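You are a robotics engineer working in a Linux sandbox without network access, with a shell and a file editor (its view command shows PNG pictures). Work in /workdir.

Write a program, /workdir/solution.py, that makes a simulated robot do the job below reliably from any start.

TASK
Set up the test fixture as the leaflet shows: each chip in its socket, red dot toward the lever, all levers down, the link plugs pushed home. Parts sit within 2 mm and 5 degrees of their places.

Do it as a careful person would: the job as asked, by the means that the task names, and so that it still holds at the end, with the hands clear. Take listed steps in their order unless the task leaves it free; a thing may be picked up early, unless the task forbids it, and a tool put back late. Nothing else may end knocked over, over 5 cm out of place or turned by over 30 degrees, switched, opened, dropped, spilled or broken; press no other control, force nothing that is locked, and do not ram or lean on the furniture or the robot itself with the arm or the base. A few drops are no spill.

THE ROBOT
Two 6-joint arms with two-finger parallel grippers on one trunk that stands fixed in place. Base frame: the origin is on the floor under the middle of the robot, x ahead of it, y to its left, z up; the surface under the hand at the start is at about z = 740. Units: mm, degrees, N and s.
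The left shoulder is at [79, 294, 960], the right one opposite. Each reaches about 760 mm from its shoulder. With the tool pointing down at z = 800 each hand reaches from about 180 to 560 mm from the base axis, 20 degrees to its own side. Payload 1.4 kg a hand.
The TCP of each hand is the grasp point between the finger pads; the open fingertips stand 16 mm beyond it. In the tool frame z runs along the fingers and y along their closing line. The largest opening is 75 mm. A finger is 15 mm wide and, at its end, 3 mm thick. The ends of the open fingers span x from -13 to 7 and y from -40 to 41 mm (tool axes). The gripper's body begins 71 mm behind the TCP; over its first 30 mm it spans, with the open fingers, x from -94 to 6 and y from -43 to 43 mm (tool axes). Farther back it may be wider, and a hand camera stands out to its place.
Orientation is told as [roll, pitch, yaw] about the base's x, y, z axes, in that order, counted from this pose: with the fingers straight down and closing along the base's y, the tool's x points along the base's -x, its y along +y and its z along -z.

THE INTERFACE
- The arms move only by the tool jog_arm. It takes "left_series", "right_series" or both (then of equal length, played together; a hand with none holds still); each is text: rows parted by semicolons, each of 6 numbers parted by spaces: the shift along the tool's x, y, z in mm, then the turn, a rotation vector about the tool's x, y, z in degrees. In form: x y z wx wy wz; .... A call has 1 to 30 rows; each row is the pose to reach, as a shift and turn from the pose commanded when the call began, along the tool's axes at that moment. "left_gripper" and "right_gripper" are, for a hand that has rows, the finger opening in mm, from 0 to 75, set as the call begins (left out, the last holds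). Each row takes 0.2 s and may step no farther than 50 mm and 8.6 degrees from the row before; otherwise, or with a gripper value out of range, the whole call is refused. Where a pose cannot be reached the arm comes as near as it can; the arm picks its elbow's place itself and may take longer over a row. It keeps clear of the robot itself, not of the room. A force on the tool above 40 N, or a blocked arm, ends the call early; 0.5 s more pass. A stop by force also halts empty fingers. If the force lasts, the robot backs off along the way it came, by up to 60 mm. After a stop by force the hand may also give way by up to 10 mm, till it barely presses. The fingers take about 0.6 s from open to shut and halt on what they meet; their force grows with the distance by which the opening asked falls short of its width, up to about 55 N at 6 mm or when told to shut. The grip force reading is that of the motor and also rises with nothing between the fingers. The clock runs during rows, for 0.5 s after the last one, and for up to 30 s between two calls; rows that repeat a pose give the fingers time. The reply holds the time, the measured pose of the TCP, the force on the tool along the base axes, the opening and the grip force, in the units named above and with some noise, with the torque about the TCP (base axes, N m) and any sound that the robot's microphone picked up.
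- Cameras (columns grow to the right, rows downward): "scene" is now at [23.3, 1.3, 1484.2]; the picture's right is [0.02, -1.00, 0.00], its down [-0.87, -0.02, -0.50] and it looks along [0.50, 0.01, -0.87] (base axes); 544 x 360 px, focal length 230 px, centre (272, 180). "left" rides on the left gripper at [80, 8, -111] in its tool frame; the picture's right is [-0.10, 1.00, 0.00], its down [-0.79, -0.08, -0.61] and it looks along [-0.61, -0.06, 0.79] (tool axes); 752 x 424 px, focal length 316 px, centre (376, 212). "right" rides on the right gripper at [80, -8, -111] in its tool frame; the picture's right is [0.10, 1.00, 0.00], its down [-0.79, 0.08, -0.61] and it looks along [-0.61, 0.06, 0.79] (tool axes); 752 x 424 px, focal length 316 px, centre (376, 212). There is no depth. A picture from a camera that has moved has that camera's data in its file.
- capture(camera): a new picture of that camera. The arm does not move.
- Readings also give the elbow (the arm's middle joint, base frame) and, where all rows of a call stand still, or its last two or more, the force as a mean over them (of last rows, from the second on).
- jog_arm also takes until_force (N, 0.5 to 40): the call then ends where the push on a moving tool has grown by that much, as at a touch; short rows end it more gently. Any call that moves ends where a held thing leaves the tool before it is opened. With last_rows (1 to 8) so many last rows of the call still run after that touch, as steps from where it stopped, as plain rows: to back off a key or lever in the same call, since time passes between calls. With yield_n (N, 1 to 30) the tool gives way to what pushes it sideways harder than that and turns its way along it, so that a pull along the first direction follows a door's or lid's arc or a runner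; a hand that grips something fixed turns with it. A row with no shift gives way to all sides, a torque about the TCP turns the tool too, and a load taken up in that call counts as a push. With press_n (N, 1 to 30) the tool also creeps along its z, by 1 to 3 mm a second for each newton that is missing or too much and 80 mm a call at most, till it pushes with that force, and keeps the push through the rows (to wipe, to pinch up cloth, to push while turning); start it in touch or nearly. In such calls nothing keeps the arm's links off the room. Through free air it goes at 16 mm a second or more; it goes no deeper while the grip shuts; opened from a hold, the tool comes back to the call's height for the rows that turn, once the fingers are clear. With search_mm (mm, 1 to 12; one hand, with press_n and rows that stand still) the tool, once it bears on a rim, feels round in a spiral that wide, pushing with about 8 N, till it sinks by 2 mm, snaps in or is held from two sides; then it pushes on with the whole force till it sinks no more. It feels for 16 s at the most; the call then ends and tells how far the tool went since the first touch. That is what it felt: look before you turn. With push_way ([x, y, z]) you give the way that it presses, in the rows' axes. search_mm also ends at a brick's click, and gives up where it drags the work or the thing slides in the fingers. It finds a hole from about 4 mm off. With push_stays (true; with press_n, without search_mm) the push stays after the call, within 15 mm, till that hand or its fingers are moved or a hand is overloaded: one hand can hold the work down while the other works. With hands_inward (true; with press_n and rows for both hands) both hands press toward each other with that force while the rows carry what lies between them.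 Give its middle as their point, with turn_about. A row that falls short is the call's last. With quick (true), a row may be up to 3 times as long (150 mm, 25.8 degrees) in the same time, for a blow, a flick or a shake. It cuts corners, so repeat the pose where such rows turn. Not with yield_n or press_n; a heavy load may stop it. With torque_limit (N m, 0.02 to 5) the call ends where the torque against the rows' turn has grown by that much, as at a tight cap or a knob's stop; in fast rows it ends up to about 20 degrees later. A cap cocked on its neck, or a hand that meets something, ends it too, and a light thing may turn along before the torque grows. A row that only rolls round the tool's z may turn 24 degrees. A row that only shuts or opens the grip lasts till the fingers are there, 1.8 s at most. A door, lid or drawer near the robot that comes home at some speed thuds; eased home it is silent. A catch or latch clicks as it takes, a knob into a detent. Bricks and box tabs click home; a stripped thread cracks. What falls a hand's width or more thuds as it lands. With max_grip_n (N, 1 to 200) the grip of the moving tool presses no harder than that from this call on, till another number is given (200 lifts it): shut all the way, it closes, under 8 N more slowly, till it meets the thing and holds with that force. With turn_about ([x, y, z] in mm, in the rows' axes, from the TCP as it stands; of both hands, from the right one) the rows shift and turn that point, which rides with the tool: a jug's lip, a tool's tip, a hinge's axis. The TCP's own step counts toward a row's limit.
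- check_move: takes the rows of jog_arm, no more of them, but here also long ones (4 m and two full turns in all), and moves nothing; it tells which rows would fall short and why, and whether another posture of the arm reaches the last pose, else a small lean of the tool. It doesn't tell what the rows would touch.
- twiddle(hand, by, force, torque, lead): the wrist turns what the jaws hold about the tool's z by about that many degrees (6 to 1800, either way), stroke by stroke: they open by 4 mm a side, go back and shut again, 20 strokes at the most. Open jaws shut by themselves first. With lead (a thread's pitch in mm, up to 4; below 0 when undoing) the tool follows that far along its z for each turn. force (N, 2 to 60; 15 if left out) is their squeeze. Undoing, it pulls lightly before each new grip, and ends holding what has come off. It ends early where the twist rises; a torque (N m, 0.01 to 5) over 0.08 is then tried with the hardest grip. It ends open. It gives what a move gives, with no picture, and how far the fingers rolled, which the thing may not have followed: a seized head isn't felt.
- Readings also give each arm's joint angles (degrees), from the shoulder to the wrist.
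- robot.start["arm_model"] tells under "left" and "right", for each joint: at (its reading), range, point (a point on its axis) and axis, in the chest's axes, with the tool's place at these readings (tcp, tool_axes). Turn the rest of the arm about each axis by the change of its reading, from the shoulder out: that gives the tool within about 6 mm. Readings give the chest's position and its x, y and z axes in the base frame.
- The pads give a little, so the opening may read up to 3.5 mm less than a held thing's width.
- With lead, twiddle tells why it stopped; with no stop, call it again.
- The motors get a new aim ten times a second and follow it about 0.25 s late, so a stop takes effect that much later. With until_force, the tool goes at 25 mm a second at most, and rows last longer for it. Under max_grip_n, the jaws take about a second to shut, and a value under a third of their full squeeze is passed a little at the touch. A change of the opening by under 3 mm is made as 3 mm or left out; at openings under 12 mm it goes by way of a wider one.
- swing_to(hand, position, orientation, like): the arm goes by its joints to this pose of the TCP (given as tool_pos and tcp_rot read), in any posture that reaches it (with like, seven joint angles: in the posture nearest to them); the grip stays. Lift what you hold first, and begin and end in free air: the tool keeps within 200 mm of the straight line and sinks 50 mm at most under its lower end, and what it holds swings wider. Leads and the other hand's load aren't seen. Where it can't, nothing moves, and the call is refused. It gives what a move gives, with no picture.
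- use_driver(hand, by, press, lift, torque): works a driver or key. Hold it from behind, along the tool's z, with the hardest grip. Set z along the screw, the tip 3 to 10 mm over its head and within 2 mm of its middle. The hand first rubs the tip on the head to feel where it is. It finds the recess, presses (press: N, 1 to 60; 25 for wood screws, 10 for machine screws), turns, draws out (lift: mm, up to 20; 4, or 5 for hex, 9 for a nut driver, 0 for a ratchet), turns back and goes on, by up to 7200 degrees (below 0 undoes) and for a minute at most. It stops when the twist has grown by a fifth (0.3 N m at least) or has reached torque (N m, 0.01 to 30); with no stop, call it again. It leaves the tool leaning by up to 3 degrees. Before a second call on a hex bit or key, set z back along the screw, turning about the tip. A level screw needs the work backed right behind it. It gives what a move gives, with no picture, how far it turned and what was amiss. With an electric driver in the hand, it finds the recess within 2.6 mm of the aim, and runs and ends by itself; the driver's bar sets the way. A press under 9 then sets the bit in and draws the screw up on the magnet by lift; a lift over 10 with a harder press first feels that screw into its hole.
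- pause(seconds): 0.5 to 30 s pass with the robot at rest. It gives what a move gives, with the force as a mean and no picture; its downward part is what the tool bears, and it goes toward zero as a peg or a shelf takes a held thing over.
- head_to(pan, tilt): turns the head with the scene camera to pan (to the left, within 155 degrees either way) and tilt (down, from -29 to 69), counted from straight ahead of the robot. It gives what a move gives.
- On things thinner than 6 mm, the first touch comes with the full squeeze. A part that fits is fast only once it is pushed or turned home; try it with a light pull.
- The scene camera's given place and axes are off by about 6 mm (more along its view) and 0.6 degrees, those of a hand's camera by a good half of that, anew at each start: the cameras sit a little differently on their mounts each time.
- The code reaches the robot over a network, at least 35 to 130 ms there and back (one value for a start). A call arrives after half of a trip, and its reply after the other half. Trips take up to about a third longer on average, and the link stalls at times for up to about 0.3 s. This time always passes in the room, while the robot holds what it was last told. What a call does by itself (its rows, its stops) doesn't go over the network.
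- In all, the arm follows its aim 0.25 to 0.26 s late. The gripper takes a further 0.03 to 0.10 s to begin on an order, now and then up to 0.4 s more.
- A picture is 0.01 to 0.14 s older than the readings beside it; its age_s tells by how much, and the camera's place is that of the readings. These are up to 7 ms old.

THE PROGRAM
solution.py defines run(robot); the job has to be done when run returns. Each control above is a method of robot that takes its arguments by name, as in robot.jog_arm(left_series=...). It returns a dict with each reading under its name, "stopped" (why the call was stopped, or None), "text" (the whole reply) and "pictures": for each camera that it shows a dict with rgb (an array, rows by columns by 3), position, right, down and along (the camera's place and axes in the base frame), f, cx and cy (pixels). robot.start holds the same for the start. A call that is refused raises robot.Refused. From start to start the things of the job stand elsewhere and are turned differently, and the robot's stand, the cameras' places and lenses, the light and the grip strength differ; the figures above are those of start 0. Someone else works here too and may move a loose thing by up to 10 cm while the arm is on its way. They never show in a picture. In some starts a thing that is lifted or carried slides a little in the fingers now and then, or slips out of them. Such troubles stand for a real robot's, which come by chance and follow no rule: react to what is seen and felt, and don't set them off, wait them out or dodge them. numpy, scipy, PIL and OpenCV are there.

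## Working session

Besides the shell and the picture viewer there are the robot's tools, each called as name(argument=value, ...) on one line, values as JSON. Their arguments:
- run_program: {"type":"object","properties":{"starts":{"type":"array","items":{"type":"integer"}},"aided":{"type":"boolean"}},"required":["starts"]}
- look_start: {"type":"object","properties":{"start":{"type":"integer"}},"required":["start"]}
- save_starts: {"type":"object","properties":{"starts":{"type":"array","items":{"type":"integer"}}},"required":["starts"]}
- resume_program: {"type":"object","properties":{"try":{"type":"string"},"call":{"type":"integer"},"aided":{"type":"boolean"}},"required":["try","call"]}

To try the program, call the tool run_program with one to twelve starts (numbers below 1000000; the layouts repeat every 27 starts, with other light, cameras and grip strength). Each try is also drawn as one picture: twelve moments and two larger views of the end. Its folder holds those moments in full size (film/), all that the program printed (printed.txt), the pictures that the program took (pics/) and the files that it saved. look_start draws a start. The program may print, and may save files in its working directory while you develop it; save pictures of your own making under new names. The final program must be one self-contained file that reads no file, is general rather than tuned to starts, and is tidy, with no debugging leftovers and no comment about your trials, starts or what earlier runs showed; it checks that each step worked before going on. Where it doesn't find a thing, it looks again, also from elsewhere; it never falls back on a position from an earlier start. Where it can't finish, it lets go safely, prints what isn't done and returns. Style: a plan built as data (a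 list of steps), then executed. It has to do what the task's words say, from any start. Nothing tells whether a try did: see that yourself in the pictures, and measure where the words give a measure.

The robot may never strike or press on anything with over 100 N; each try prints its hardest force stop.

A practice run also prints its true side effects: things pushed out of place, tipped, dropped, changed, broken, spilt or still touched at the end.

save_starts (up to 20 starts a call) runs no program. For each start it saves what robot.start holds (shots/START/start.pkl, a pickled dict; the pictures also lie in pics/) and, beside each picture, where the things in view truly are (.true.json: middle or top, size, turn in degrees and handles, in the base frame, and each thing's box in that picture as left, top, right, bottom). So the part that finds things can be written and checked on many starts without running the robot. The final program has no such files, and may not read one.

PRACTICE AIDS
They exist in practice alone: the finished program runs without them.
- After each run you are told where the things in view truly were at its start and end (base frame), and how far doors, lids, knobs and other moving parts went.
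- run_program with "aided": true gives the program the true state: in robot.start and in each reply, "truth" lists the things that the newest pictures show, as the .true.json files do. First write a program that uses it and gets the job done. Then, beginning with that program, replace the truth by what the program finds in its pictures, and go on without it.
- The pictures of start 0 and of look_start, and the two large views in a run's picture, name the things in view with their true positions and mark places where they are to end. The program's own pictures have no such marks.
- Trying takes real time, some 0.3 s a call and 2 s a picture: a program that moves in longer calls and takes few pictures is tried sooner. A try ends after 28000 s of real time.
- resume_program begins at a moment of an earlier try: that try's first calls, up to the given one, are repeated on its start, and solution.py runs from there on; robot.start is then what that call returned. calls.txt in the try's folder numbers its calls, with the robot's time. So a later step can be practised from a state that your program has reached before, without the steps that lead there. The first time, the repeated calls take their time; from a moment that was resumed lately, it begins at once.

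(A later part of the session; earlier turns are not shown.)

```bash
cd /workdir && cat src/50_bench.py 
```

```text
# ---------------------------------------------------------------- the bench: what stands where

CELL, CORNER, CELLS = 2., np.array([-100., -900.]), (560, 900)
VIEW_SPOTS = np.array([(0, -.2), (0, -.45), (.4, -.35), (-.4, -.35), (.75, -.15), (-.75, -.15)])     # clear of the fingers


def cells_of(points):
    return (points[..., 1::-1] - CORNER[::-1]) / CELL


def hand_points(arm, opening):
    """Points spread over the hand, and which of them belong to the fingertips."""
    steps = np.linspace(0, 1, 9)[:, None, None, None]
    solids = gripper_parts(opening) + [carry(arm.mount, CAMERA), np.array([(0, 0, -112), carry(arm.mount, [(0, 0, -12)])[0]])]
    points = np.vstack([(c[:, None] + steps * (c - c[:, None])).reshape(-1, 3) for c in solids])
    corners = np.vstack(solids)
    spacing = np.where(points[:, 2:] > -12, 3., 11.)
    points = np.vstack([corners, points[np.unique(np.floor(points / spacing) + spacing / 100, axis=0, return_index=True)[1]]])
    return points, points[:, 2] > -12


class Heights:
    """How high things stand all over the table."""

    def __init__(self, ground):
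        self.tight = ground
        self.wide = None

    def add(self, X, low, high):
        corners = carry(X, box(low, high))
        hull = cv2.convexHull(np.rint(cells_of(corners) * 16).astype(np.int32))
        (u, v), (w, h) = np.maximum(hull[:, 0].min(0) // 16 - 1, 0), np.ptp(hull[:, 0], axis=0) // 16 + 4
        window = self.tight[v:v + h, u:u + w]
        if window.size:
            patch = cv2.fillConvexPoly(np.zeros_like(window), hull - np.int32([16 * u, 16 * v]), float(corners[:, 2].max()), 8, 4)
            np.maximum(window, patch, out=window)

    def under(self, points):
        return nearest(self.tight, cells_of(points))

    def gaps(self, G, hand):
        """Heights of the fingertips' points, and of the hand's other points, over whatever is below them."""
        if self.wide is None:
            self.wide = cv2.dilate(self.tight, cv2.getStructuringElement(cv2.MORPH_ELLIPSE, (7, 7)))
        points, tips = hand
        P, Q = carry(G, points[tips]), carry(G, points[~tips])
        return P[..., 2] - self.under(P), Q[..., 2] - nearest(self.wide, cells_of(Q))

    def clearance(self, G, hand):
        return np.concatenate(self.gaps(G, hand), -1).min(-1)

    def crowding(self, G, hand):
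        """A cost for how deep the hand at G is in what stands about."""
        tips, rest = self.gaps(G, hand)
        return 8 * (tips < -1).any(-1) + 60 * np.clip(-1 - tips, 0, 10).mean(-1) + 3 * np.clip(4 - rest.min(-1), 0, None)


class Ground:
    """Where the pictures have shown the bare table."""

    def __init__(self):
        self.places = np.dstack([np.moveaxis(np.indices(CELLS), 0, 2) * CELL + CORNER, np.full(CELLS, TABLE)])
        self.bare = np.zeros(CELLS, bool)

    def survey(self, view):
        """Which cells this view shows, and which of them are bare."""
        r, g, b = np.moveaxis(np.log(view.soft + 4), 2, 0)
        bluish = (b - r > .12) & (b - r < .62) & (g - r > .3 * (b - r)) & (g - r < .85 * (b - r)) & (b > 3.6)
        if bluish.any():
            bluish &= b - r > .5 * np.median((b - r)[bluish])
        pixels, way = view.pixels(self.places), self.places - view.camera[:3, 3]
        seen = (nearest(view.open, pixels) > 0) & (norm(way, axis=2) < np.minimum(-2.6 * way[..., 2], 1.9 * view.f))
        return seen, seen & nearest(bluish, pixels)

    def take_in(self, view):
        self.bare |= cv2.morphologyEx(self.survey(view)[1].astype(np.uint8), cv2.MORPH_OPEN, np.ones((3, 3))) > 0

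    def heights(self):
        return np.where(self.bare, TABLE, TABLE + 24).astype(np.float32)


def spot_fixture(view):
    """The fixture's pose in a picture from afar, or None."""
    r, g, b = np.moveaxis(view.soft + 8, 2, 0)
    green = (g > 1.25 * r) & (g > 1.06 * b) & (g > 35)
    fits = []
    for blob in blobs(cv2.morphologyEx(green.astype(np.uint8), cv2.MORPH_CLOSE, np.ones((5, 5))), 300)[:4]:
        (x, y), (a, b), angle = cv2.minAreaRect(view.on_level(blob, BOARD)[:, :2].astype(np.float32))
        if not (120 < min(a, b) < 230 and 230 < max(a, b) < 380):
            continue
        yaw = angle + 90 * (a > b)
        guess = level(x, y, BOARD, yaw + 180 * (abs(wrap(yaw - np.degrees(np.arctan2(y, x)))) > 90))
        tries = grid((15, 3), (36, 3), (6, 1.5))
        poses = guess @ pose(tries * [1, 1, 0], tries * [0, 0, 1])
        best = poses[match(view, in_sight(view, fixture_shape, guess)[::2], poses, 1.).argmax()]
        fits.append(Fit([view], fixture_shape, best, (10, 10, 5, .5, .5, 3), reaches=(3, 2, 2), small=False))
        note('fixture', fits[-1].share, fits[-1].pose[:3, 3], heading(fits[-1].pose))  #dev
    best = max(fits, key=lambda fit: fit.share, default=None)
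    return level(*best.pose[:2, 3], BOARD, heading(best.pose)) if best and best.share > .45 else None


class Bench:
    def __init__(self, robot):
        self.robot = robot
        self.arms = [Arm(robot, side) for side in SIDES]
        self.fixture = None
        self.ground = Ground()
        self.things, self.levers_down = [], set()
        self.lost_at, self.misses = None, []        # where a thing was last lost; grasps that failed

    def loose(self, Kind, colour):
        return [thing for thing in self.things if (type(thing), thing.colour, thing.home) == (Kind, colour, None)]

    def lose(self, thing):
        self.things = [other for other in self.things if other is not thing]
        self.lost_at = thing.pose[:3, 3]

    def on_board(self, but=None):
        """Boxes (fixture frame) around the sockets, the levers and whatever has been put in."""
        boxes = SOCKETS + [((-84, y + 8, 0), (-55, y + 18, 12)) if k in self.levers_down else ((-61, y + 8, 0), (-51, y + 18, 37))
                           for k, y in enumerate(STATIONS)]
        for thing in self.things:
            if thing is not but and thing.home is not None:
                corners = carry(inv(self.fixture) @ thing.pose, box(*thing.bounds))
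                boxes.append((corners.min(0), corners.max(0)))
        return boxes

    def other(self, arm):
        return self.arms[arm is self.arms[0]]

    def heights(self, but=None):
        heights = Heights(self.ground.heights())
        for bounds in [BASE] + self.on_board():
            heights.add(self.fixture, *bounds)
        for thing in self.things:
            if thing is not but and thing.home is None:
                heights.add(thing.pose, *thing.bounds)
        return heights

    def unexplained(self, view):
        """The cells where a view shows neither the table nor anything known."""
        unhidden = view.open.copy()
        for X, bounds in [(self.fixture, bounds) for bounds in [BASE] + self.on_board()] + [(thing.pose, thing.bounds) for thing in self.things]:
            view.hide(carry(X, box(*np.add(bounds, [[-2.5], [2.5]]))))
        seen, bare = self.ground.survey(view)
        view.open = unhidden
        return cv2.morphologyEx((seen & ~bare).astype(np.uint8), cv2.MORPH_OPEN, np.ones((3, 3))) > 0

    # ---- getting about

    def above(self, arm, G, rise):
        """G lifted, and drawn toward the shoulder as far as the reach demands."""
        inward = unit(np.r_[np.array([60, -300 * arm.s]) - G[:2, 3], 0])
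        poses = pose(np.arange(0, 60, 3)[:, None] * inward + [0, 0, rise]) @ G
        room = joint_room(arm.joints_for(poses))
        return poses[(room > 0).argmax() if room.max() > 0 else room.argmax()]

    def travel(self, arm, G, grip=None):
        """Go to G over the top of everything, with the other arm out of the way."""
        if not self.other(arm).parked:
            self.park(self.other(arm))
        self.go(arm, G, grip)

    def go(self, arm, G, grip=None):
        if arm.lost_track:
            arm.regain()
        points, tips = hand_points(arm, max(arm.opening, grip or 0))
        if arm.load:
            points, tips = np.vstack([points, carry(arm.hold, box(*arm.load.bounds))]), np.r_[tips, np.zeros(8, bool)]
        heights, here = self.heights(arm.load), arm.pose

        def gap(poses):
            return heights.clearance(poses, (points, tips))

        for margin in (25, 45, 70, 100, 140):
            ends = [self.above(arm, X, np.clip(margin - gap(X), 0, margin + 30)) for X in (here, G)]
            a, b = arm.joints_for(np.array(ends))
            path = a + (b - a) * np.linspace(0, 1, 25)[:, None]
            if min(joint_room(a), joint_room(b)) > -4 and gap(arm.pose_at(path)).min() > 16:
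                break
        else:
            raise Trouble(f'the {arm.side} arm finds no clear way')
        moved = arm.pose_at(path)
        length = max(norm(np.diff(moved[:, :3, 3], axis=0), axis=1).sum() / (26 if arm.load else 40), abs(b - a).max() / 7)
        ease = (1 - np.cos(np.linspace(0, np.pi, 3 + int(1.5 * length))[1:])) / 2
        rise, fall = (arm.joints_for(between(A, B, int(norm(A[:3, 3] - B[:3, 3]) / 14) + 1)) for A, B in ((here, ends[0]), (ends[1], G)))
        if grip is not None and abs(grip - arm.opening) > 2:
            if len(rise) > 1:
                arm.follow(rise)
            arm.follow(np.vstack([a + (b - a) * ease[:, None], fall]), grip=grip)
        else:
            arm.follow(np.vstack([rise, a + (b - a) * ease[:, None], fall]))
        if abs(b - a).max() > 8:
            arm.touch_up = np.eye(4)

    def park(self, arm):
        self.go(arm, arm.pose_at(PARKED))
        arm.swing(PARKED)

    def vantage(self, arm, point, distance, elevation=65., aside=0.):
        """Cost and tool pose for a view of a point from about that distance and elevation, and so
        many degrees to the left of the line from the shoulder."""
        toward = arm.bearing(point)
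        wanted = (spin(2, toward - aside) @ spin(1, elevation))[:3, 0]
        tries = grid((45, 7.5), (100, 12.5))
        turns = pointing(tries[:, 0], toward + tries[:, 1])
        poses, costs = [], []
        for spot in VIEW_SPOTS:
            rays = (turns @ arm.mount)[:, :3, :3] @ unit(np.r_[spot, 1])
            for farther in (1, 1.3):
                poses.append(pose(point - farther * distance * rays - (turns @ arm.mount)[:, :3, 3]) @ turns)
                costs.append(np.degrees(np.arccos(np.clip(rays @ wanted, -1, 1))) / 8 + 2 * norm(spot - VIEW_SPOTS[0])
                             + 5 * (farther - 1) + abs(tries[:, 1]) / 100)
        poses, costs = np.concatenate(poses), np.concatenate(costs)
        costs[~arm.reaches(poses, 4)] = np.inf
        best = np.argsort(costs)[:150]
        costs = np.where(self.heights().clearance(poses[best], hand_points(arm, 75)) > 30, costs[best], np.inf)
        return costs.min(), poses[best[costs.argmin()]]

    def look_at(self, point, distance, elevation=65., aside=0., arms=None):
        """Take a picture of a point with the arm that gets the best view; None if no arm gets near."""
        options = [(*self.vantage(arm, point, distance, elevation, aside), arm) for arm in arms or self.arms if not arm.load]
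        cost, G, arm = min(options, key=lambda option: option[0] + 1.5 * option[2].parked)
        if not np.isfinite(cost):
            return None
        self.travel(arm, G, 75)
        return self.look(arm)

    def survey_front(self, arm):
        """Look for bare table in front of the fixture."""
        for y in (-120, 120):
            cost, G = self.vantage(arm, carry(self.fixture, [(-130, y, TABLE - BOARD)])[0], 260)
            if np.isfinite(cost):
                self.travel(arm, G)
                self.look(arm)

    # ---- finding the fixture

    def scene(self, pan):
        self.robot.head_to(pan=pan, tilt=56)
        picture = self.robot.capture(camera='scene')['pictures']['scene']
        keep('view', 'scene', picture, np.eye(4), camera_of(picture), 0, 0)  #dev
        return View(picture, camera_of(picture))

    def sight(self, arm, view, pressing=False):
        """Correct the arm's pose, and the view's, by the fixture in this view."""
        boxes, G = self.on_board(), view.camera @ inv(arm.mount)

        def shape(eye):
            return fixture_shape(eye, boxes)

        fit = Fit([view], shape, self.fixture, (3, 3, 3, .4, .4, .4), G, small=False)
        outline = in_sight(view, shape, self.fixture)[::3]
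        if fit.share < .8 and len(outline) > 60:
            poses = view.camera @ pose(turn=grid((11, .65), (11, .65), (8, 1.6))) @ inv(view.camera) @ self.fixture
            scores = match(view, outline, poses, 3)
            for _ in range(4):
                start = poses[scores.argmax()]
                fit = max(fit, Fit([view], shape, self.fixture, (15, 15, 15, 5, 5, 5), G, start, small=False), key=lambda f: f.share)
                scores[norm(poses[:, :3, 3] - start[:3, 3], axis=1) < 20] = -99
        note('sight', arm.side, fit.share, fit.count, parts(inv(G) @ self.fixture @ inv(fit.pose) @ G), arm.glow)  #dev
        if fit.share < .72 or fit.count < 90:
            return False
        G, arm.glow = self.fixture @ inv(fit.pose) @ G, fit.glow
        if not pressing:
            arm.learn(G, fit.information)
        arm.touch_up = G @ inv(arm.model(arm.q, arm.error))
        view.camera = arm.pose @ arm.mount
        return True

    def look(self, arm, pressing=False):
        """A picture from the arm, placed by the fixture where it shows."""
        view = arm.view()
        unhidden = view.open.copy()
        if arm.load:
            view.hide(carry(arm.pose @ arm.hold, box(*np.add(arm.load.bounds, [[-2], [2]]))))
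        view.arm, view.placed = arm, self.sight(arm, view, pressing)
        if view.placed:
            self.ground.take_in(view)
        view.open = unhidden
        return view

    def get_bearings(self):
        for arm in self.arms:
            if not arm.find_mount():
                arm.swing(PARKED)
                if not arm.find_mount():
                    raise Trouble(f'the {arm.side} camera does not show its fingers')
            arm.swing(PARKED)
        for pan in (0, 35, -35):
            self.fixture = spot_fixture(self.scene(pan))
            if self.fixture is not None:
                break
        else:
            raise Trouble('the fixture is not in sight')
        for arm in self.arms:
            arm.hub = self.fixture
            for y, distance, elevation, aside in ((50, 290, 62, 0), (90, 230, 62, -40), (0, 230, 38, 20), (110, 210, 55, 60)):
                self.look_at(carry(self.fixture, [(-10, -arm.s * y, 0)])[0], distance, elevation, aside, [arm])
            if not arm.sightings:
                raise Trouble(f'the {arm.side} camera does not find the fixture')
```

```bash
cd /workdir && cat src/60_handling.py 
```

```text
# ---------------------------------------------------------------- finding things

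def raised(X, rise):
    return shift(z=rise) @ X


def apart(A, B):
    return norm(A[..., :3, 3] - B[..., :3, 3], axis=-1)


def over_board(bench, point, margin=0.):
    return (abs(carry(inv(bench.fixture), [point])[0, :2]) < [WALL_X + margin, WALL_Y + margin]).all()


def take_stock(bench, view, Kind, on_board=False, colours=None):
    """Enter the loose things of a kind that a view shows on the table, or on the fixture."""
    unhidden = view.open.copy()
    for thing in bench.things:
        if thing.home is not None:
            view.hide(carry(thing.pose, box(*thing.bounds)))
    if not on_board:
        view.hide(carry(bench.fixture, box(*BASE)))
    placed = [thing.colour for thing in bench.things if type(thing) is Kind and thing.home is not None]
    colours = colours or [colour for colour, count in Kind.stock.items() if count > placed.count(colour)]
    for seen in Kind.spot(view, colours, BOARD + 12 if on_board else np.mean(Kind.levels)):
        if on_board == over_board(bench, lying(seen)[:3, 3]):
            bench.things = [thing for thing in bench.things if not (
                type(thing) is Kind and thing.home is None and
                (apart(thing.pose, seen.pose) < 14 or Kind.stock[seen.colour] == 1 and thing.colour == seen.colour))] + [seen]
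    view.open = unhidden


def search(bench, Kind, colour, near=None):
    """The known loose things of that kind and colour. Looks first near a point, if one is given,
    and then over the table and the fixture, from two sides, till there is one."""
    stops = carry(bench.fixture, patch((-150, 0, 150), (-420, -240, -80, 80, 240, 420), TABLE - BOARD))
    first = carry(bench.fixture, [Kind.likely])[0] if near is None else np.r_[near[:2], TABLE]
    stops = [first] + sorted(stops, key=lambda stop: norm(stop - first))
    for count, (aside, point) in enumerate((aside, point) for aside in (0, 50, -50) for point in stops):
        if bench.loose(Kind, colour) and (near is None or count):
            return bench.loose(Kind, colour)
        view = bench.look_at(point + [0, 0, 15], 230, 72, aside)
        if view:
            take_stock(bench, view, Kind)
            if over_board(bench, point, 40) and (near is not None or aside):
                take_stock(bench, view, Kind, True)
    raise Missing(f'no {colour} {Kind.kind} is in sight')


def find_again(bench, view, thing):
    """Bring a lying thing's pose up to date from a view. One view tells its distance poorly,
    so its height is drawn toward that of what it lies on."""
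    X = lying(thing)
    height = min(thing.levels, key=lambda z: abs(z - X[2, 3]))
    if slope(X) < 5 and abs(height - X[2, 3]) < 6:
        X = level(*X[:2, 3], height, heading(X))
    for rise, tilt in ((.8 if view.placed else 1.5, .5), (4, 6)):
        fit = Fit([view], thing.shape, X @ thing.flat, (6, 6, rise, tilt, tilt, 4), X)
        note('  again', fit.share, fit.count, parts(inv(X) @ fit.pose @ inv(thing.flat)), fit.pose[:3, 3], view.placed)  #dev
        if fit.share > .72 and fit.count > 30:
            thing.pose = fit.pose
            return
    bench.lose(thing)
    raise Trouble(f'the {thing.colour} {thing.kind} is not where it was')


def inspect(bench, plug):
    """Look at a plug from two sides: how it lies, and what stands about it."""
    views, point = [], lying(plug)[:3, 3]
    for aside in (45, -45):
        view = bench.look_at(point, 170, 70, aside, [view.arm for view in views])
        if view:
            views.append(view)
            take_stock(bench, view, Plug, over_board(bench, point), [plug.colour])
    if plug in bench.things:
        bench.lose(plug)
        raise Trouble(f'the {plug.colour} plug is not where it was')
    about = norm(bench.ground.places - point, axis=2) < 45
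    bench.ground.bare |= about & ~np.any([bench.unexplained(view) for view in views], 0)
    for seen in bench.loose(Plug, plug.colour):
        seen.inspected = norm(lying(seen)[:3, 3] - point) < 20


# ---------------------------------------------------------------- choosing grasps and places

def strain(arm, G, rise=22.):
    """How awkward it is to be at G and to rise from there; infinite out of reach. With the elbow
    nearly straight, small moves are coarse."""
    q = arm.joints_for(G)
    room = np.minimum(joint_room(q), joint_room(arm.joints_for(raised(G, rise))) + 4)
    return np.where(room > 1, 20 / (np.maximum(room, 1) + 4) + (np.maximum(55 - q[..., 2], 0) / 13) ** 2, np.inf)


def graspable(thing):
    """The thing's pose, set level unless it clearly leans."""
    X = lying(thing)
    return thing.pose if slope(X) > 6 else level(*X[:3, 3], heading(X)) @ thing.flat


class Routes:
    """The ways to bring a thing to its goal: at once, or set down on the table and taken anew."""

    def __init__(self, bench, thing, goal):
        self.bench, self.thing, self.goal = bench, thing, goal
        self.heights = bench.heights(thing)
        self.hands = {arm: hand_points(arm, thing.openings.max()) for arm in bench.arms}
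        room = cv2.distanceTransform((self.heights.tight <= TABLE).astype(np.uint8), cv2.DIST_L2, 5) * CELL
        spots = bench.ground.places[::10, ::10][room[::10, ::10] > 38]
        remote = norm(spots - carry(bench.fixture, [(-150, 0, TABLE - BOARD)]), axis=1)
        spots, remote = spots[np.argsort(remote)[:140]], np.sort(remote)[:140]
        self.places = (pose(spots + [0, 0, thing.levels[0] - TABLE])[:, None] @ spin(2, np.arange(0, 360, 15.)) @ thing.flat).reshape(-1, 4, 4)
        self.finals = [(arm, g, cost + self.direct(arm, g)) for arm in bench.arms
                       for g, cost in zip(thing.grasps[thing.final], thing.grasp_costs[thing.final]) if np.isfinite(self.direct(arm, g))]
        self.next_costs = np.array([strain(arm, self.places @ g) + cost for arm, g, cost in self.finals] + [np.repeat(15 + remote / 20, 24)])
        self.place_costs = 5 + np.repeat(20 / (nearest(room, cells_of(spots)) - 28), 24)

    def direct(self, arm, g):
        return 2 * float(strain(arm, self.goal @ g))

    def staging(self, arm, g):
        """Cost and pose of the best place on the table for the thing when it is held by the grasp g."""
        own = self.place_costs + strain(arm, self.places @ g)
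        best = np.argsort(own + self.next_costs.min(0))[:60]
        costs = self.next_costs[:, best]
        for row, (other, final, _) in enumerate(self.finals):
            costs[row] += self.heights.crowding(self.places[best] @ final, self.hands[other])
        costs = own[best] + costs.min(0) + self.heights.crowding(self.places[best] @ g, self.hands[arm])
        return (costs.min(), self.places[best[costs.argmin()]]) if len(best) else (np.inf, None)

    def choose(self):
        """Cost, arm and number of the best grasp for the thing where it lies."""
        thing, options = self.thing, []
        poses = graspable(thing) @ thing.grasps
        for arm in self.bench.arms:
            costs = strain(arm, poses) + thing.grasp_costs
            for G in self.bench.misses:
                costs += 4 * (norm(parts(inv(G) @ poses), axis=1) < 15)
            for opening in np.unique(thing.openings):
                some = (thing.openings == opening) & np.isfinite(costs)
                if some.any():
                    costs[some] += self.heights.crowding(poses[some], hand_points(arm, opening))
            for k in set(np.argsort(costs)[:4]) | set(np.flatnonzero(thing.final)):
                if np.isfinite(costs[k]):
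                    onward = self.direct(arm, thing.grasps[k]) if thing.final[k] else np.inf
                    options.append((costs[k] + (onward if np.isfinite(onward) else self.staging(arm, thing.grasps[k])[0]), arm, k))
        return min(options, key=lambda option: option[0], default=(np.inf, None, None))


# ---------------------------------------------------------------- taking and setting down

SIGHT_LINE = shift(*PAD) @ spin(1, -33.5)       # at the pads, z along the camera's ray to them


def take(bench, arm, thing, k):
    """Close in on a thing by eye, grip it with the grasp k and lift it."""
    g, planned = thing.grasps[k], thing.pose
    bench.travel(arm, raised(graspable(thing) @ g, thing.hover + 15), thing.openings[k])
    for _ in range(4):
        find_again(bench, bench.look(arm), thing)
        if apart(thing.pose, planned) > 15 or norm(parts(inv(planned) @ thing.pose)[3:]) > 14:
            raise Trouble(f'the {thing.colour} {thing.kind} has been moved')
        G = graspable(thing) @ g
        if apart(raised(G, thing.hover), arm.pose) < 2.5:
            break
        arm.glide(raised(G, thing.hover), 8)
    bench.misses.append(G)
    arm.glide(G, 4)
    arm.settle(G, within=thing.care, tries=3)
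    keep('mark', 'grasp'); arm.view()  #dev
    arm.grip(0, thing.squeeze, 6)
    note('  gripped', arm.opening)  #dev
    arm.load, arm.grasp, arm.hold = thing, k, inv(arm.pose) @ thing.pose
    arm.glide(bench.above(arm, arm.pose, 22), 5)
    check_hold(bench, arm, bench.look(arm))
    bench.misses.pop()


def squared(hold):
    """A hold as the pads' squeeze makes it: square to them and midway between them."""
    across = hold[:3, 1] * np.sign(hold[1, 1])
    X = shift(*hold[:3, 3] * [1, 0, 1]) @ pose(turn=np.degrees(np.arccos(min(across[1], 1))) * unit(np.cross(across, [0, 1, 0])))
    return X @ shift(*-hold[:3, 3]) @ hold


def unhidden(bench, thing, X):
    """The thing's shape, without what the fixture hides of it at about the pose X."""
    M, boxes = inv(bench.fixture) @ X, [BASE] + bench.on_board(thing)

    def shape(eye):
        rows = thing.shape(eye)
        return rows[~behind(carry(M, [eye])[0], carry(M, rows[:, :3]), boxes)]
    return shape


def check_hold(bench, arm, view):
    """Measure how the load sits in the fingers. The picture tells little along the camera's ray."""
    thing, G = arm.load, arm.pose
    if arm.opening < .55 * thing.width:
        raise Trouble(f'the {thing.colour} {thing.kind} is not in the hand')
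    square = abs(arm.opening - thing.width + 1) < 2.2 and abs(arm.hold[1, 1]) > .7
    guess, about = G @ (squared(arm.hold) if square else arm.hold), G @ SIGHT_LINE
    doubt, shape = (3, .7, .3, 1, thing.turn_doubt, 1) if square else (4, 3, 3, 6, 6, 6), unhidden(bench, thing, guess)
    fit, outline = Fit([view], shape, guess, doubt, about), in_sight(view, shape, guess)
    if fit.share < .6 and len(outline):
        tries = grid((10, 2), (9 * int(thing.turn_doubt), 4.5))
        poses = about @ pose(tries[:, :1] * [1, 0, 0], tries[:, 1:] * [0, 1, 0]) @ inv(about) @ guess
        slid = poses[(match(view, outline, poses, 1.2) - .15 * norm(tries * [1, .3], axis=1)).argmax()]
        other = Fit([view], shape, slid, doubt, about, reaches=(5, 4, 3, 2))
        fit = other if other.share > .7 and other.count > 1.2 * fit.count else fit
    note('  hold', fit.share, fit.count, parts(inv(about) @ fit.pose @ inv(guess) @ about), arm.opening, 'pad', carry(inv(fit.pose) @ G, [PAD])[0], slope(inv(fit.pose) @ G @ DOWN))  #dev
    arm.hold = inv(G) @ (fit.pose if fit.share > .45 else guess)
    thing.pose = G @ arm.hold


def let_go(bench, arm, opening):
    thing = arm.load
    thing.pose, arm.load = arm.pose @ arm.hold, None
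    arm.grip(opening)
    arm.glide(bench.above(arm, arm.pose, thing.hover + 12), 5)


def table_grasp(arm):
    """The grasp that rests the load on the table with the hand tilted as when it took it."""
    thing = arm.load
    G = thing.flat @ thing.grasps[arm.grasp]
    X = G @ arm.hold
    lowest = min(carry(X, box(*thing.bounds))[:, 2].min(), carry(G, patch((-5.3, 6), (-20, 20), TIP[2]))[:, 2].min())
    X = X @ inv(thing.flat)
    return inv(level(*X[:2, 3], lowest + thing.levels[0] - TABLE, heading(X)) @ thing.flat) @ G


def set_down(bench, arm, goal):
    """Lay the load on a bare spot from which it can go on to its goal."""
    thing = arm.load
    for _ in range(4):
        cost, place = Routes(bench, thing, goal).staging(arm, table_grasp(arm))
        if not np.isfinite(cost):
            bench.survey_front(arm)
            continue
        note('stage', cost, place[:3, 3], heading(place @ inv(thing.flat)))  #dev
        bench.travel(arm, raised(place @ table_grasp(arm), 24))
        view = bench.look(arm)
        check_hold(bench, arm, view)
        taken = bench.unexplained(view) & (norm(bench.ground.places - (place @ inv(thing.flat))[:3, 3], axis=2) < 36)
        note('  taken', taken.sum())  #dev
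        if taken.sum() < 25:
            arm.glide(raised(place @ table_grasp(arm), 4), 6)
            arm.glide(raised(place @ table_grasp(arm), -1.5), 2)
            let_go(bench, arm, arm.opening + 12)
            thing.pose = place
            return find_again(bench, bench.look(arm), thing)
        bench.ground.bare &= ~taken
    raise Trouble(f'there is no room to set the {thing.colour} {thing.kind} down')


def recover(bench):
    """After a trouble: lift the hand that was at work, and see whether it still holds its load."""
    for arm in bench.arms:
        try:
            if not arm.parked:
                arm.glide(bench.above(arm, arm.pose, 20), 6)
            if arm.load:
                check_hold(bench, arm, bench.look(arm))
        except Trouble:
            if arm.load and arm.opening < .55 * arm.load.width:
                arm.load.pose = arm.pose @ arm.hold
                bench.lose(arm.load)
                arm.load = None


def empty_hands(bench):
    """Lay whatever a hand still holds on the table, or else on what is right below it."""
    for arm in bench.arms:
        with suppress(Trouble):
            if arm.load:
                set_down(bench, arm, bench.fixture)
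        with suppress(Trouble):
            if arm.load:
                corners, heights = carry(arm.pose @ arm.hold, box(*arm.load.bounds)), bench.heights(arm.load)
                arm.glide(raised(arm.pose, -min((corners[:, 2] - heights.under(corners)).min(),
                                                heights.clearance(arm.pose, hand_points(arm, arm.opening)))), 5)
                let_go(bench, arm, arm.opening + 12)


def pick_up(bench, Kind, colour, goal):
    """Take a thing of that kind and colour by the best route to the goal; gives the arm that has it."""
    near, bench.lost_at = bench.lost_at, None
    things = search(bench, Kind, colour, near)
    if Kind is Plug and not things[0].inspected:
        inspect(bench, things[0])
        things = search(bench, Kind, colour)
    options = [(*Routes(bench, thing, goal).choose(), thing) for thing in things]
    cost, arm, k, thing = min(options, key=lambda option: option[0] - 20 * over_board(bench, option[3].pose[:3, 3]))
    note('route', colour, cost, arm and arm.side, k, lying(thing)[:3, 3], heading(lying(thing)))  #dev
    if not np.isfinite(cost):
        bench.lose(thing)
        raise Trouble(f'no hand reaches the {colour} {Kind.kind}')
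    take(bench, arm, thing, k)
    return arm


def bring(bench, Kind, colour, goal, put_in):
    """Bring a thing to its goal, over the table where need be. put_in(arm) tells whether it is there."""
    trouble, refusals = Trouble(f'the {colour} {Kind.kind} does not go in'), 0
    for _ in range(12):
        try:
            arm = next((arm for arm in bench.arms if arm.load), None) or pick_up(bench, Kind, colour, goal)
            thing = arm.load
            if refusals < 2 and Kind.final[arm.grasp] and np.isfinite(strain(arm, goal @ inv(arm.hold))):
                refusals += 1
                if put_in(arm):
                    return
            else:
                refusals = 0
                set_down(bench, arm, goal)
        except Missing:
            raise
        except Trouble as error:
            note('TROUBLE', error)  #dev
            trouble = error
            recover(bench)
    raise trouble
```

```bash
cd /workdir && cat src/70_chips.py src/75_levers.py src/80_plugs.py src/90_plan.py
```

```text
# ---------------------------------------------------------------- chips

SEAT_Z = 15.5       # the top of a seated chip over the board


def seat_of(bench, station):
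    return bench.fixture @ shift(SOCKET_X, STATIONS[station], SEAT_Z)


def chip_is_seated(bench, arm, chip, station):
    """Judge from two views whether a chip lies flat in its socket; brings its pose up to date."""
    seat, views = seat_of(bench, station), [bench.look(arm)]
    aside = bench.above(arm, shift(0, -90 * arm.s, 0) @ arm.pose, 40)
    bench.travel(arm, aside)
    views.append(bench.look(arm))
    fit = max((Fit(views, chip.shape, X, (5, 5, 5, 5, 5, 5)) for X in (seat, chip.pose)), key=lambda fit: fit.share * fit.count)
    miss = parts(inv(seat) @ fit.pose)
    note('  seated', fit.share, fit.count, miss, [view.placed for view in views])  #dev
    if fit.share < .6 or fit.count < 50:
        bench.lose(chip)
        raise Trouble(f'the {chip.colour} chip is not on socket {station + 1}')
    chip.pose = fit.pose
    return (abs(miss) < [1.9, 1.9, 1.1, 6, 1.9, 3.5]).all()


def seat_chip(bench, arm, station):
    """Lower a chip nose first and a little short into its socket, slide it ahead and let go."""
    chip, seat = arm.load, seat_of(bench, station)
    over = seat @ shift(-1, 0, 7) @ spin(1, 2.5)
    bench.travel(arm, raised(over, 17) @ inv(arm.hold))
    check_hold(bench, arm, bench.look(arm))
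    for _ in range(3):
        arm.glide(over @ inv(arm.hold), 5)
        for _ in range(4):
            check_hold(bench, arm, bench.look(arm))
            miss = parts(inv(over) @ chip.pose)
            note('  over', miss)  #dev
            if (abs(miss) < [1, .55, 2, 3, 2.5, .7]).all():
                break
            arm.settle(over, arm.hold, .45, 4, (.6, 1, .3, .2, .25, .7))
        arm.nudge((0, 0, -(inv(seat) @ chip.pose)[2, 3] - 1.5), 5)
        check_hold(bench, arm, bench.look(arm, True))
        miss = parts(inv(seat) @ chip.pose)
        note('  down', miss, arm.force)  #dev
        if abs(miss[1]) + .44 * abs(miss[5]) < 1.6:
            break
        arm.glide(raised(arm.pose, 9), 4)
    arm.nudge(seat[:3, :3] @ [np.clip(1.5 - miss[0], 1, 4), 0, -1], 4)
    check_hold(bench, arm, bench.look(arm, True))  #dev
    note('  ahead', parts(inv(seat) @ chip.pose), arm.force)  #dev
    let_go(bench, arm, 25)
    if chip_is_seated(bench, arm, chip, station):
        chip.home = station
    return chip.home is not None


def put_chip(bench, station, colour):
    bring(bench, Chip, colour, seat_of(bench, station), lambda arm: seat_chip(bench, arm, station))


# ---------------------------------------------------------------- levers
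# Lever frame: the pivot, z along the lever.

KNOB_OUT, KNOB_RADIUS, KNOB_STRETCH = 22.3, 3.6, 2.4


def lever_at(bench, station, angle):
    return bench.fixture @ shift(-56, STATIONS[station] + 13.5, 7.4) @ spin(1, -angle)


def knob_shape(eye):
    ray = unit(np.array([0, 0, KNOB_OUT]) - eye)
    across, a = unit(np.cross(ray, [0, 0, 1.])), (np.arange(16)[:, None] + .5) * np.pi / 8
    outward = np.cos(a) * across + np.sin(a) * np.cross(ray, across)
    points = KNOB_RADIUS * outward + (KNOB_OUT + KNOB_STRETCH * np.sign(outward[:, 2:])) * [0, 0, 1]
    return np.c_[points, np.cross(outward, ray), np.tile(unit(np.array([1, .3, .6])), (16, 1))]


def lever_angle(bench, view, station):
    """How far a lever has been turned down, or None where the view doesn't show it."""
    angles = np.arange(-2, 96, 1.)
    poses = lever_at(bench, station, angles)
    outlines = np.array([np.c_[carry(X, rows[:, :3]), rows[:, 3:6] @ X[:3, :3].T, rows[:, 6:]]
                         for X in poses for rows in [knob_shape((inv(X) @ view.camera)[:3, 3])]]).reshape(-1, 9)
    target, inward, weight, _ = trace(view, np.eye(4), outlines, 2)
    miss = ((view.pixels(outlines[:, :3]) - target) * inward).sum(1)
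    scores = (weight * np.exp(-miss ** 2) * view.sees(outlines[:, :3])).reshape(len(angles), -1).mean(1)
    note('  lever', station, angles[scores.argmax()], scores.max(), np.sort(scores[abs(angles - angles[scores.argmax()]) > 8])[-1])  #dev
    return angles[scores.argmax()] if scores.max() > .4 else None


KNOB_GRIP = np.array([0, 0, 12.])       # where the knob sits between the pads


def at_knob(bench, station, angle, pitch):
    knob = carry(lever_at(bench, station, angle), [(0, 0, KNOB_OUT)])[0]
    return level(*knob, heading(bench.fixture)) @ spin(1, pitch) @ DOWN @ shift(*-KNOB_GRIP)


def turn_lever(bench, arm, station, angle, pitch, force):
    """Bear on the gripped knob, harder whenever it sticks; gives the last force. The push trails the
    knob's way, so that it eases as the lever turns and the springy arm cannot slam it down."""
    at_stop = 0
    while at_stop < 3 and force < 34 and arm.opening > 3:
        arm.lean(at_knob(bench, station, angle, pitch), -force * lever_at(bench, station, angle - 15)[:3, 0], KNOB_GRIP, 2)
        view = bench.look(arm, True)
        knob = carry(inv(lever_at(bench, station, 0)) @ arm.pose, [KNOB_GRIP])[0]
        now = np.degrees(np.arctan2(-knob[0], knob[2]))
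        note('  turn', force, now, knob, arm.force, view.placed, true_lever(bench, station))  #dev
        force += 2 * (now < angle + 4)
        at_stop += now > 87
        angle = float(np.clip(now, angle, 90))
    arm.lean(arm.pose, np.zeros(3), KNOB_GRIP, 4)
    return force


def close_lever(bench, station):
    """Take a lever by its knob and turn it, till a look shows it down."""
    options = [(float(strain(arm, np.array([at_knob(bench, station, a, pitch) for a in (0, 90)])).max()) + abs(pitch + 15) / 15, arm, pitch)
               for arm in bench.arms for pitch in (-5, -15, -25, -35)]
    _, arm, pitch = min(options, key=lambda option: option[0] + option[1].parked)
    angle, force = 0., 5.
    for enough in (89, 89, 88, 87, 87, 87):
        try:
            bench.travel(arm, raised(at_knob(bench, station, 90 * (angle > 45), pitch), 24 + 20 * (angle > 45)), 18)
            seen = lever_angle(bench, bench.look(arm), station)
            if seen is not None and seen >= enough:
                bench.levers_down.add(station)
                return
            angle = angle if seen is None else min(seen, 90)
            G = at_knob(bench, station, angle, pitch)
            arm.glide(G, 6)
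            bench.look(arm)
            arm.settle(G, within=.8, tries=3)
            arm.grip(0, 200, 6)
            note('  knob', arm.side, pitch, arm.opening)  #dev
            force, angle = max(5, turn_lever(bench, arm, station, angle, pitch, force) - 8), 90
            arm.grip(15)
            arm.glide(raised(arm.pose, 24), 6)
        except Trouble as error:
            note('TROUBLE', error)  #dev
            arm.grip(15)
            recover(bench)
    raise Trouble(f'lever {station + 1} does not stay down')


# ---------------------------------------------------------------- plugs
# A hand that holds a plug upright has its camera level with the board and the jack out of sight,
# so the pins feel for their holes. The wrist is too weak at that tilt to push the plug home.

PIN_TIPS = shift(z=-PIN_LENGTH)


def jack_of(bench, station):
    return bench.fixture @ shift(JACK_X, STATIONS[station])


def pins_depth(arm, jack):
    """How far the tips of the held plug's pins are below the board's top."""
    return -(inv(jack) @ arm.pose @ arm.hold @ PIN_TIPS)[2, 3]


def bear_down(arm, X, force, rub=np.zeros((0, 3))):
    """Press on the held plug, whose pins' tips are at X."""
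    arm.lean(X @ inv(arm.hold @ PIN_TIPS), np.array([0, 0, -force]), carry(arm.hold, [(0, 0, -8)])[0], 4, rub @ X[:3, :3].T)


def spiral(first, last):
    radii = np.arange(first, last, .15)
    return radii[:, None] * np.c_[np.cos(6 * radii), .7 * np.sin(6 * radii), 0 * radii]


def plug_gap(bench, arm, plug, G):
    """How far a plug that stands in its jack is from home, seen from over the grasp G; None if it is not there."""
    jack = jack_of(bench, plug.home)
    for rise in (28, 45, 70):
        bench.travel(arm, bench.above(arm, G, rise), 42)
        view = bench.look(arm)
        fit = max((Fit([view], unhidden(bench, plug, X), X, (.3, .8, 2, 1, 1.5, 1), X @ PIN_TIPS, reaches=(2.5, 2, 2))
                   for X in (raised(jack, gap) for gap in np.arange(0, 13, 1.5))), key=lambda fit: fit.share * fit.count)
        note('  gap', fit.share, fit.count, parts(inv(jack) @ fit.pose), view.placed)  #dev
        if view.placed and fit.share > .6 and fit.count > 25:
            plug.pose = fit.pose
            return (inv(jack) @ fit.pose)[2, 3]
    return None


def push_home(bench, plug):
    """Take a plug that stands in its jack with a steep hand, and bear on it harder and harder till it snaps."""
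    options = [(arm, jack_of(bench, plug.home) @ shift(z=17) @ pointing(pitch) @ shift(*-PAD), abs(pitch + 20) / 6)
               for arm in bench.arms for pitch in range(-20, -41, -5)]
    arm, G, _ = min(options, key=lambda option: strain(*option[:2]) + option[2] + option[0].parked)
    gap, snapped = plug_gap(bench, arm, plug, G), False
    for strongest in (28, 32, 36, 36):
        if gap is None:
            return snapped
        try:
            arm.glide(raised(G, gap), 5)
            bench.look(arm)
            arm.settle(raised(G, gap), within=1, tries=3)
            arm.grip(0, 200, 6)
            for force in range(12, strongest + 1, 4):
                arm.lean(G, np.array([0, 0, -force]), PAD, 2)
                note('  push', force, parts(inv(G) @ arm.pose), arm.force, arm.heard, arm.opening)  #dev
                if 'snap' in arm.heard:
                    snapped = True
                    arm.lean(G, np.array([0, 0, -min(force + 10, 34)]), PAD, 3)
                    break
            arm.lean(arm.pose, np.zeros(3), PAD, 4)
        except Trouble as error:
            note('TROUBLE', error)  #dev
        arm.grip(42)
        arm.glide(raised(arm.pose, 28), 6)
        gap = plug_gap(bench, arm, plug, G)
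        if gap is not None and gap < .8:
            return True
    return snapped


def insert_plug(bench, arm, station):
    """Rub the pins over the board in a widening spiral till they sink into their holes, let go and push."""
    plug, jack = arm.load, jack_of(bench, station)
    aim = jack @ shift(1.5)
    bench.travel(arm, raised(aim, 16) @ inv(arm.hold @ PIN_TIPS))
    check_hold(bench, arm, bench.look(arm))
    arm.glide(raised(aim, 3) @ inv(arm.hold @ PIN_TIPS), 5)
    check_hold(bench, arm, bench.look(arm))
    note('  hover', parts(inv(jack) @ arm.pose @ arm.hold @ PIN_TIPS))  #dev
    for radius in (1, 2.8, 4.6, 6.4):
        bear_down(arm, aim, 6, spiral(radius, radius + 1.8))
        note('  rubbed', parts(inv(jack) @ arm.pose @ arm.hold @ PIN_TIPS), arm.force)  #dev
        if pins_depth(arm, jack) > 4.2:
            bear_down(arm, raised(jack, -8), 8)
            break
    arm.lean(arm.pose, np.zeros(3), PAD, 3)
    note('  relaxed', parts(inv(jack) @ arm.pose @ arm.hold @ PIN_TIPS), arm.force)  #dev
    if pins_depth(arm, jack) < 4.5:
        arm.glide(raised(arm.pose, 18), 4)
        return False
    let_go(bench, arm, 42)
    plug.pose, plug.home = raised(jack, 7), station
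    if not push_home(bench, plug):
        bench.lose(plug)
        raise Trouble(f'the {plug.colour} plug is not home in its jack')
    return True


def put_plug(bench, station, colour):
    bring(bench, Plug, colour, jack_of(bench, station), lambda arm: insert_plug(bench, arm, station))


# ---------------------------------------------------------------- the plan

CHIPS = ('white', 'purple', 'grey', 'purple', 'white', 'grey')      # sockets 1 to 6, as on the leaflet
PLUGS = {0: 'red', 2: 'yellow', 3: 'blue', 5: 'white'}              # jacks A, C, D and F


def how_far_back(bench, colour):
    with suppress(Trouble):
        return (inv(bench.fixture) @ search(bench, Plug, colour)[0].pose)[0, 3]
    return -np.inf


def make_plan(bench):
    """Steps as (name, action, arguments, the step that it needs). The plugs that lie farthest back
    come first, as a plug in its jack is in the way of those behind the board."""
    chips = [(f'{colour} chip in socket {k + 1}', put_chip, (k, colour), None) for k, colour in enumerate(CHIPS)]
    levers = [(f'lever {k + 1} down', close_lever, (k,), chip[0]) for k, chip in enumerate(chips)]
    plugs = [(f'{colour} plug home in jack {"ABCDEF"[k]}', put_plug, (k, colour), None)
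             for k, colour in sorted(PLUGS.items(), key=lambda item: -how_far_back(bench, item[1]))]
    return chips + levers + plugs


def run(robot):
    bench, undone = Bench(robot), []
    try:
        bench.get_bearings()
    except Trouble as error:
        print(f'Nothing is done: {error}')
        return
    keep('fixture', bench.fixture)  #dev
    for name, action, arguments, needed in make_plan(bench):
        try:
            note('STEP', name)  #dev
            if needed in undone:
                raise Trouble(f'it needs the {needed}')
            action(bench, *arguments)
        except Trouble as error:
            print(f'Not done: {name} ({error})')
            undone.append(name)
            empty_hands(bench)
    for arm in bench.arms:
        with suppress(Trouble):
            bench.park(arm)
    if not undone:
        print('The fixture is set up.')
```

```bash
cd /workdir && ls runs | tail -6 && grep -E "STEP|turn|lever|knob|TROUBLE" runs/024_start55/out.txt | cut -c1-200 | head -90
```

```text
023_start76
023_start79
024_start54
024_start55
024_start76
024_start79
[25] STEP 2
[27]   lever 2 0.0 0.88 0.21
[33]   knob right -25 5.9
[35]   turn 5.0 -1.27 [ 0.5  -0.04 22.55] [7.  3.3 0.4] True [0.0]
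[37]   turn 7.0 -1.27 [ 0.5  -0.04 22.54] [ 6.  -0.6 -0.1] True [0.0]
[39]   turn 9.0 -1.25 [ 0.49 -0.04 22.54] [ 6.9 -1.5 -0.4] True [0.1]
[41]   turn 11.0 -1.19 [ 0.47 -0.04 22.54] [10.5 -0.2 -0.3] True [0.1]
[43]   turn 13.0 -1.16 [ 0.46 -0.04 22.54] [10.6 -0.9  0. ] True [0.2]
[45]   turn 15.0 -1.09 [ 0.43 -0.04 22.54] [12.7 -2.5  0.5] True [0.2]
[47]   turn 17.0 -0.96 [ 0.38 -0.04 22.55] [17.4  1.6  0.7] True [0.3]
[49]   turn 19.0 -0.8 [ 0.32 -0.05 22.55] [18.6  0.6  0.3] True [0.4]
[51]   turn 21.0 -0.63 [ 0.25 -0.04 22.54] [17.4 -1.8 -1.1] True [0.5]
[53]   turn 23.0 1.41 [-0.56 -0.03 22.54] [20.1 -0.9  0.4] True [2.4]
[55]   turn 25.0 24.83 [-9.59 -0.05 20.73] [24.3  3.1 -0.2] True [24.0]
[57]   turn 25.0 56.58 [-19.82  -0.04  13.08] [23.1  1.   3.3] True [54.4]
[59]   turn 25.0 85.64 [-24.7   -0.05   1.88] [18.8  0.4 15. ] True [83.3]
[61]   turn 25.0 92.66 [-25.02  -0.04  -1.16] [10.7  0.5 25.2] True [90.0]
[63]   turn 25.0 92.67 [-25.02  -0.05  -1.17] [ 7.2 -0.7 25.8] True [90.0]
[65]   turn 27.0 92.67 [-25.03  -0.05  -1.17] [ 7.8  0.9 28.5] True [90.0]
[70]   lever 2 91.0 0.91 0.22
[70] STEP 3
[72]   lever 3 0.0 0.9 0.18
[78]   knob right -15 5.9
[80]   turn 5.0 0.62 [-0.23  0.03 21.35] [ 4.8  2.2 -0.6] True [0.0]
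[82]   turn 7.0 0.66 [-0.25  0.03 21.35] [ 9.2  2.  -1. ] True [0.0]
[84]   turn 9.0 0.71 [-0.26  0.03 21.35] [ 8.2 -0.6 -0.5] True [0.1]
[86]   turn 11.0 0.74 [-0.28  0.03 21.35] [ 7.7 -2.4 -1.2] True [0.1]
[88]   turn 13.0 0.79 [-0.29  0.04 21.34] [10.8 -1.3  0.7] True [0.2]
[90]   turn 15.0 0.83 [-0.31  0.05 21.35] [13.8  0.3 -0.3] True [0.2]
[92]   turn 17.0 0.93 [-0.35  0.05 21.35] [18.1  1.3  1.1] True [0.3]
[94]   turn 19.0 1.21 [-0.45  0.05 21.35] [19.8  0.3 -0.2] True [0.5]
[96]   turn 21.0 1.41 [-0.53  0.05 21.35] [22.1  1.3 -1. ] True [0.6]
[98]   turn 23.0 7.24 [-2.7   0.05 21.28] [22.1  0.4  0.7] True [5.5]
[100]   turn 23.0 11.59 [-4.32  0.04 21.08] [21.9  1.3  0.4] True [9.3]
[102]   turn 23.0 29.63 [-10.92   0.03  19.2 ] [21.7 -0.1  0.7] True [25.0]
[104]   turn 23.0 55.88 [-19.41   0.    13.15] [19.7 -0.1  4.1] True [49.5]
[106]   turn 23.0 75.17 [-23.72  -0.     6.28] [16.9 -1.1 13.8] True [68.5]
[108]   turn 23.0 89.33 [-25.31  -0.03   0.29] [12.1  1.3 20.4] True [83.2]
[110]   turn 23.0 95.4 [-25.6    0.02  -2.42] [ 3.6 -2.5 23.5] True [90.0]
[112]   turn 23.0 95.44 [-25.59   0.    -2.44] [ 3.7 -1.8 23.6] True [90.0]
[117]   lever 3 91.0 0.92 0.41
[117] STEP 5
[119]   lever 5 0.0 0.92 0.2
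[125]   knob right -15 5.9
[127]   turn 5.0 0.16 [-0.06  0.03 21.  ] [ 3.8  0.  -0.1] True [0.0]
[129]   turn 7.0 0.21 [-0.08  0.03 21.01] [ 7.3  1.1 -0.2] True [0.0]
[131]   turn 9.0 0.24 [-0.09  0.03 21.  ] [ 6.1 -1.1 -0.2] True [0.1]
[133]   turn 11.0 0.26 [-0.09  0.03 21.  ] [ 7.6 -1.3 -0.8] True [0.1]
[135]   turn 13.0 0.31 [-0.12  0.03 20.99] [13.5  0.1 -0.1] True [0.2]
[137]   turn 15.0 0.38 [-0.14  0.04 20.99] [13.4 -1.2  0.6] True [0.2]
[139]   turn 17.0 0.44 [-0.16  0.03 20.98] [14.8 -0.4 -0.4] True [0.3]
[141]   turn 19.0 0.96 [-0.35  0.04 21.  ] [16.3 -0.9 -0.2] True [0.7]
[143]   turn 21.0 5.47 [-2.    0.05 20.91] [18.4  0.3 -0.1] True [4.4]
[145]   turn 21.0 24.21 [-8.83  0.01 19.64] [19.2  0.8 -0.3] True [20.6]
[147]   turn 21.0 50.43 [-17.46   0.03  14.43] [19.5  0.2  1.9] True [44.7]
[149]   turn 21.0 77.38 [-23.7   -0.01   5.31] [18.4  0.7  9.9] True [71.0]
[151]   turn 21.0 92.46 [-25.16   0.04  -1.08] [ 9.9 -0.5 17.1] True [86.9]
[153]   turn 21.0 95.44 [-25.11   0.05  -2.39] [ 4.5 -1.7 22.5] True [90.0]
[155]   turn 21.0 95.44 [-25.12   0.04  -2.39] [ 6.3 -0.3 22.1] True [90.0]
[160]   lever 5 91.0 0.97 0.42
```

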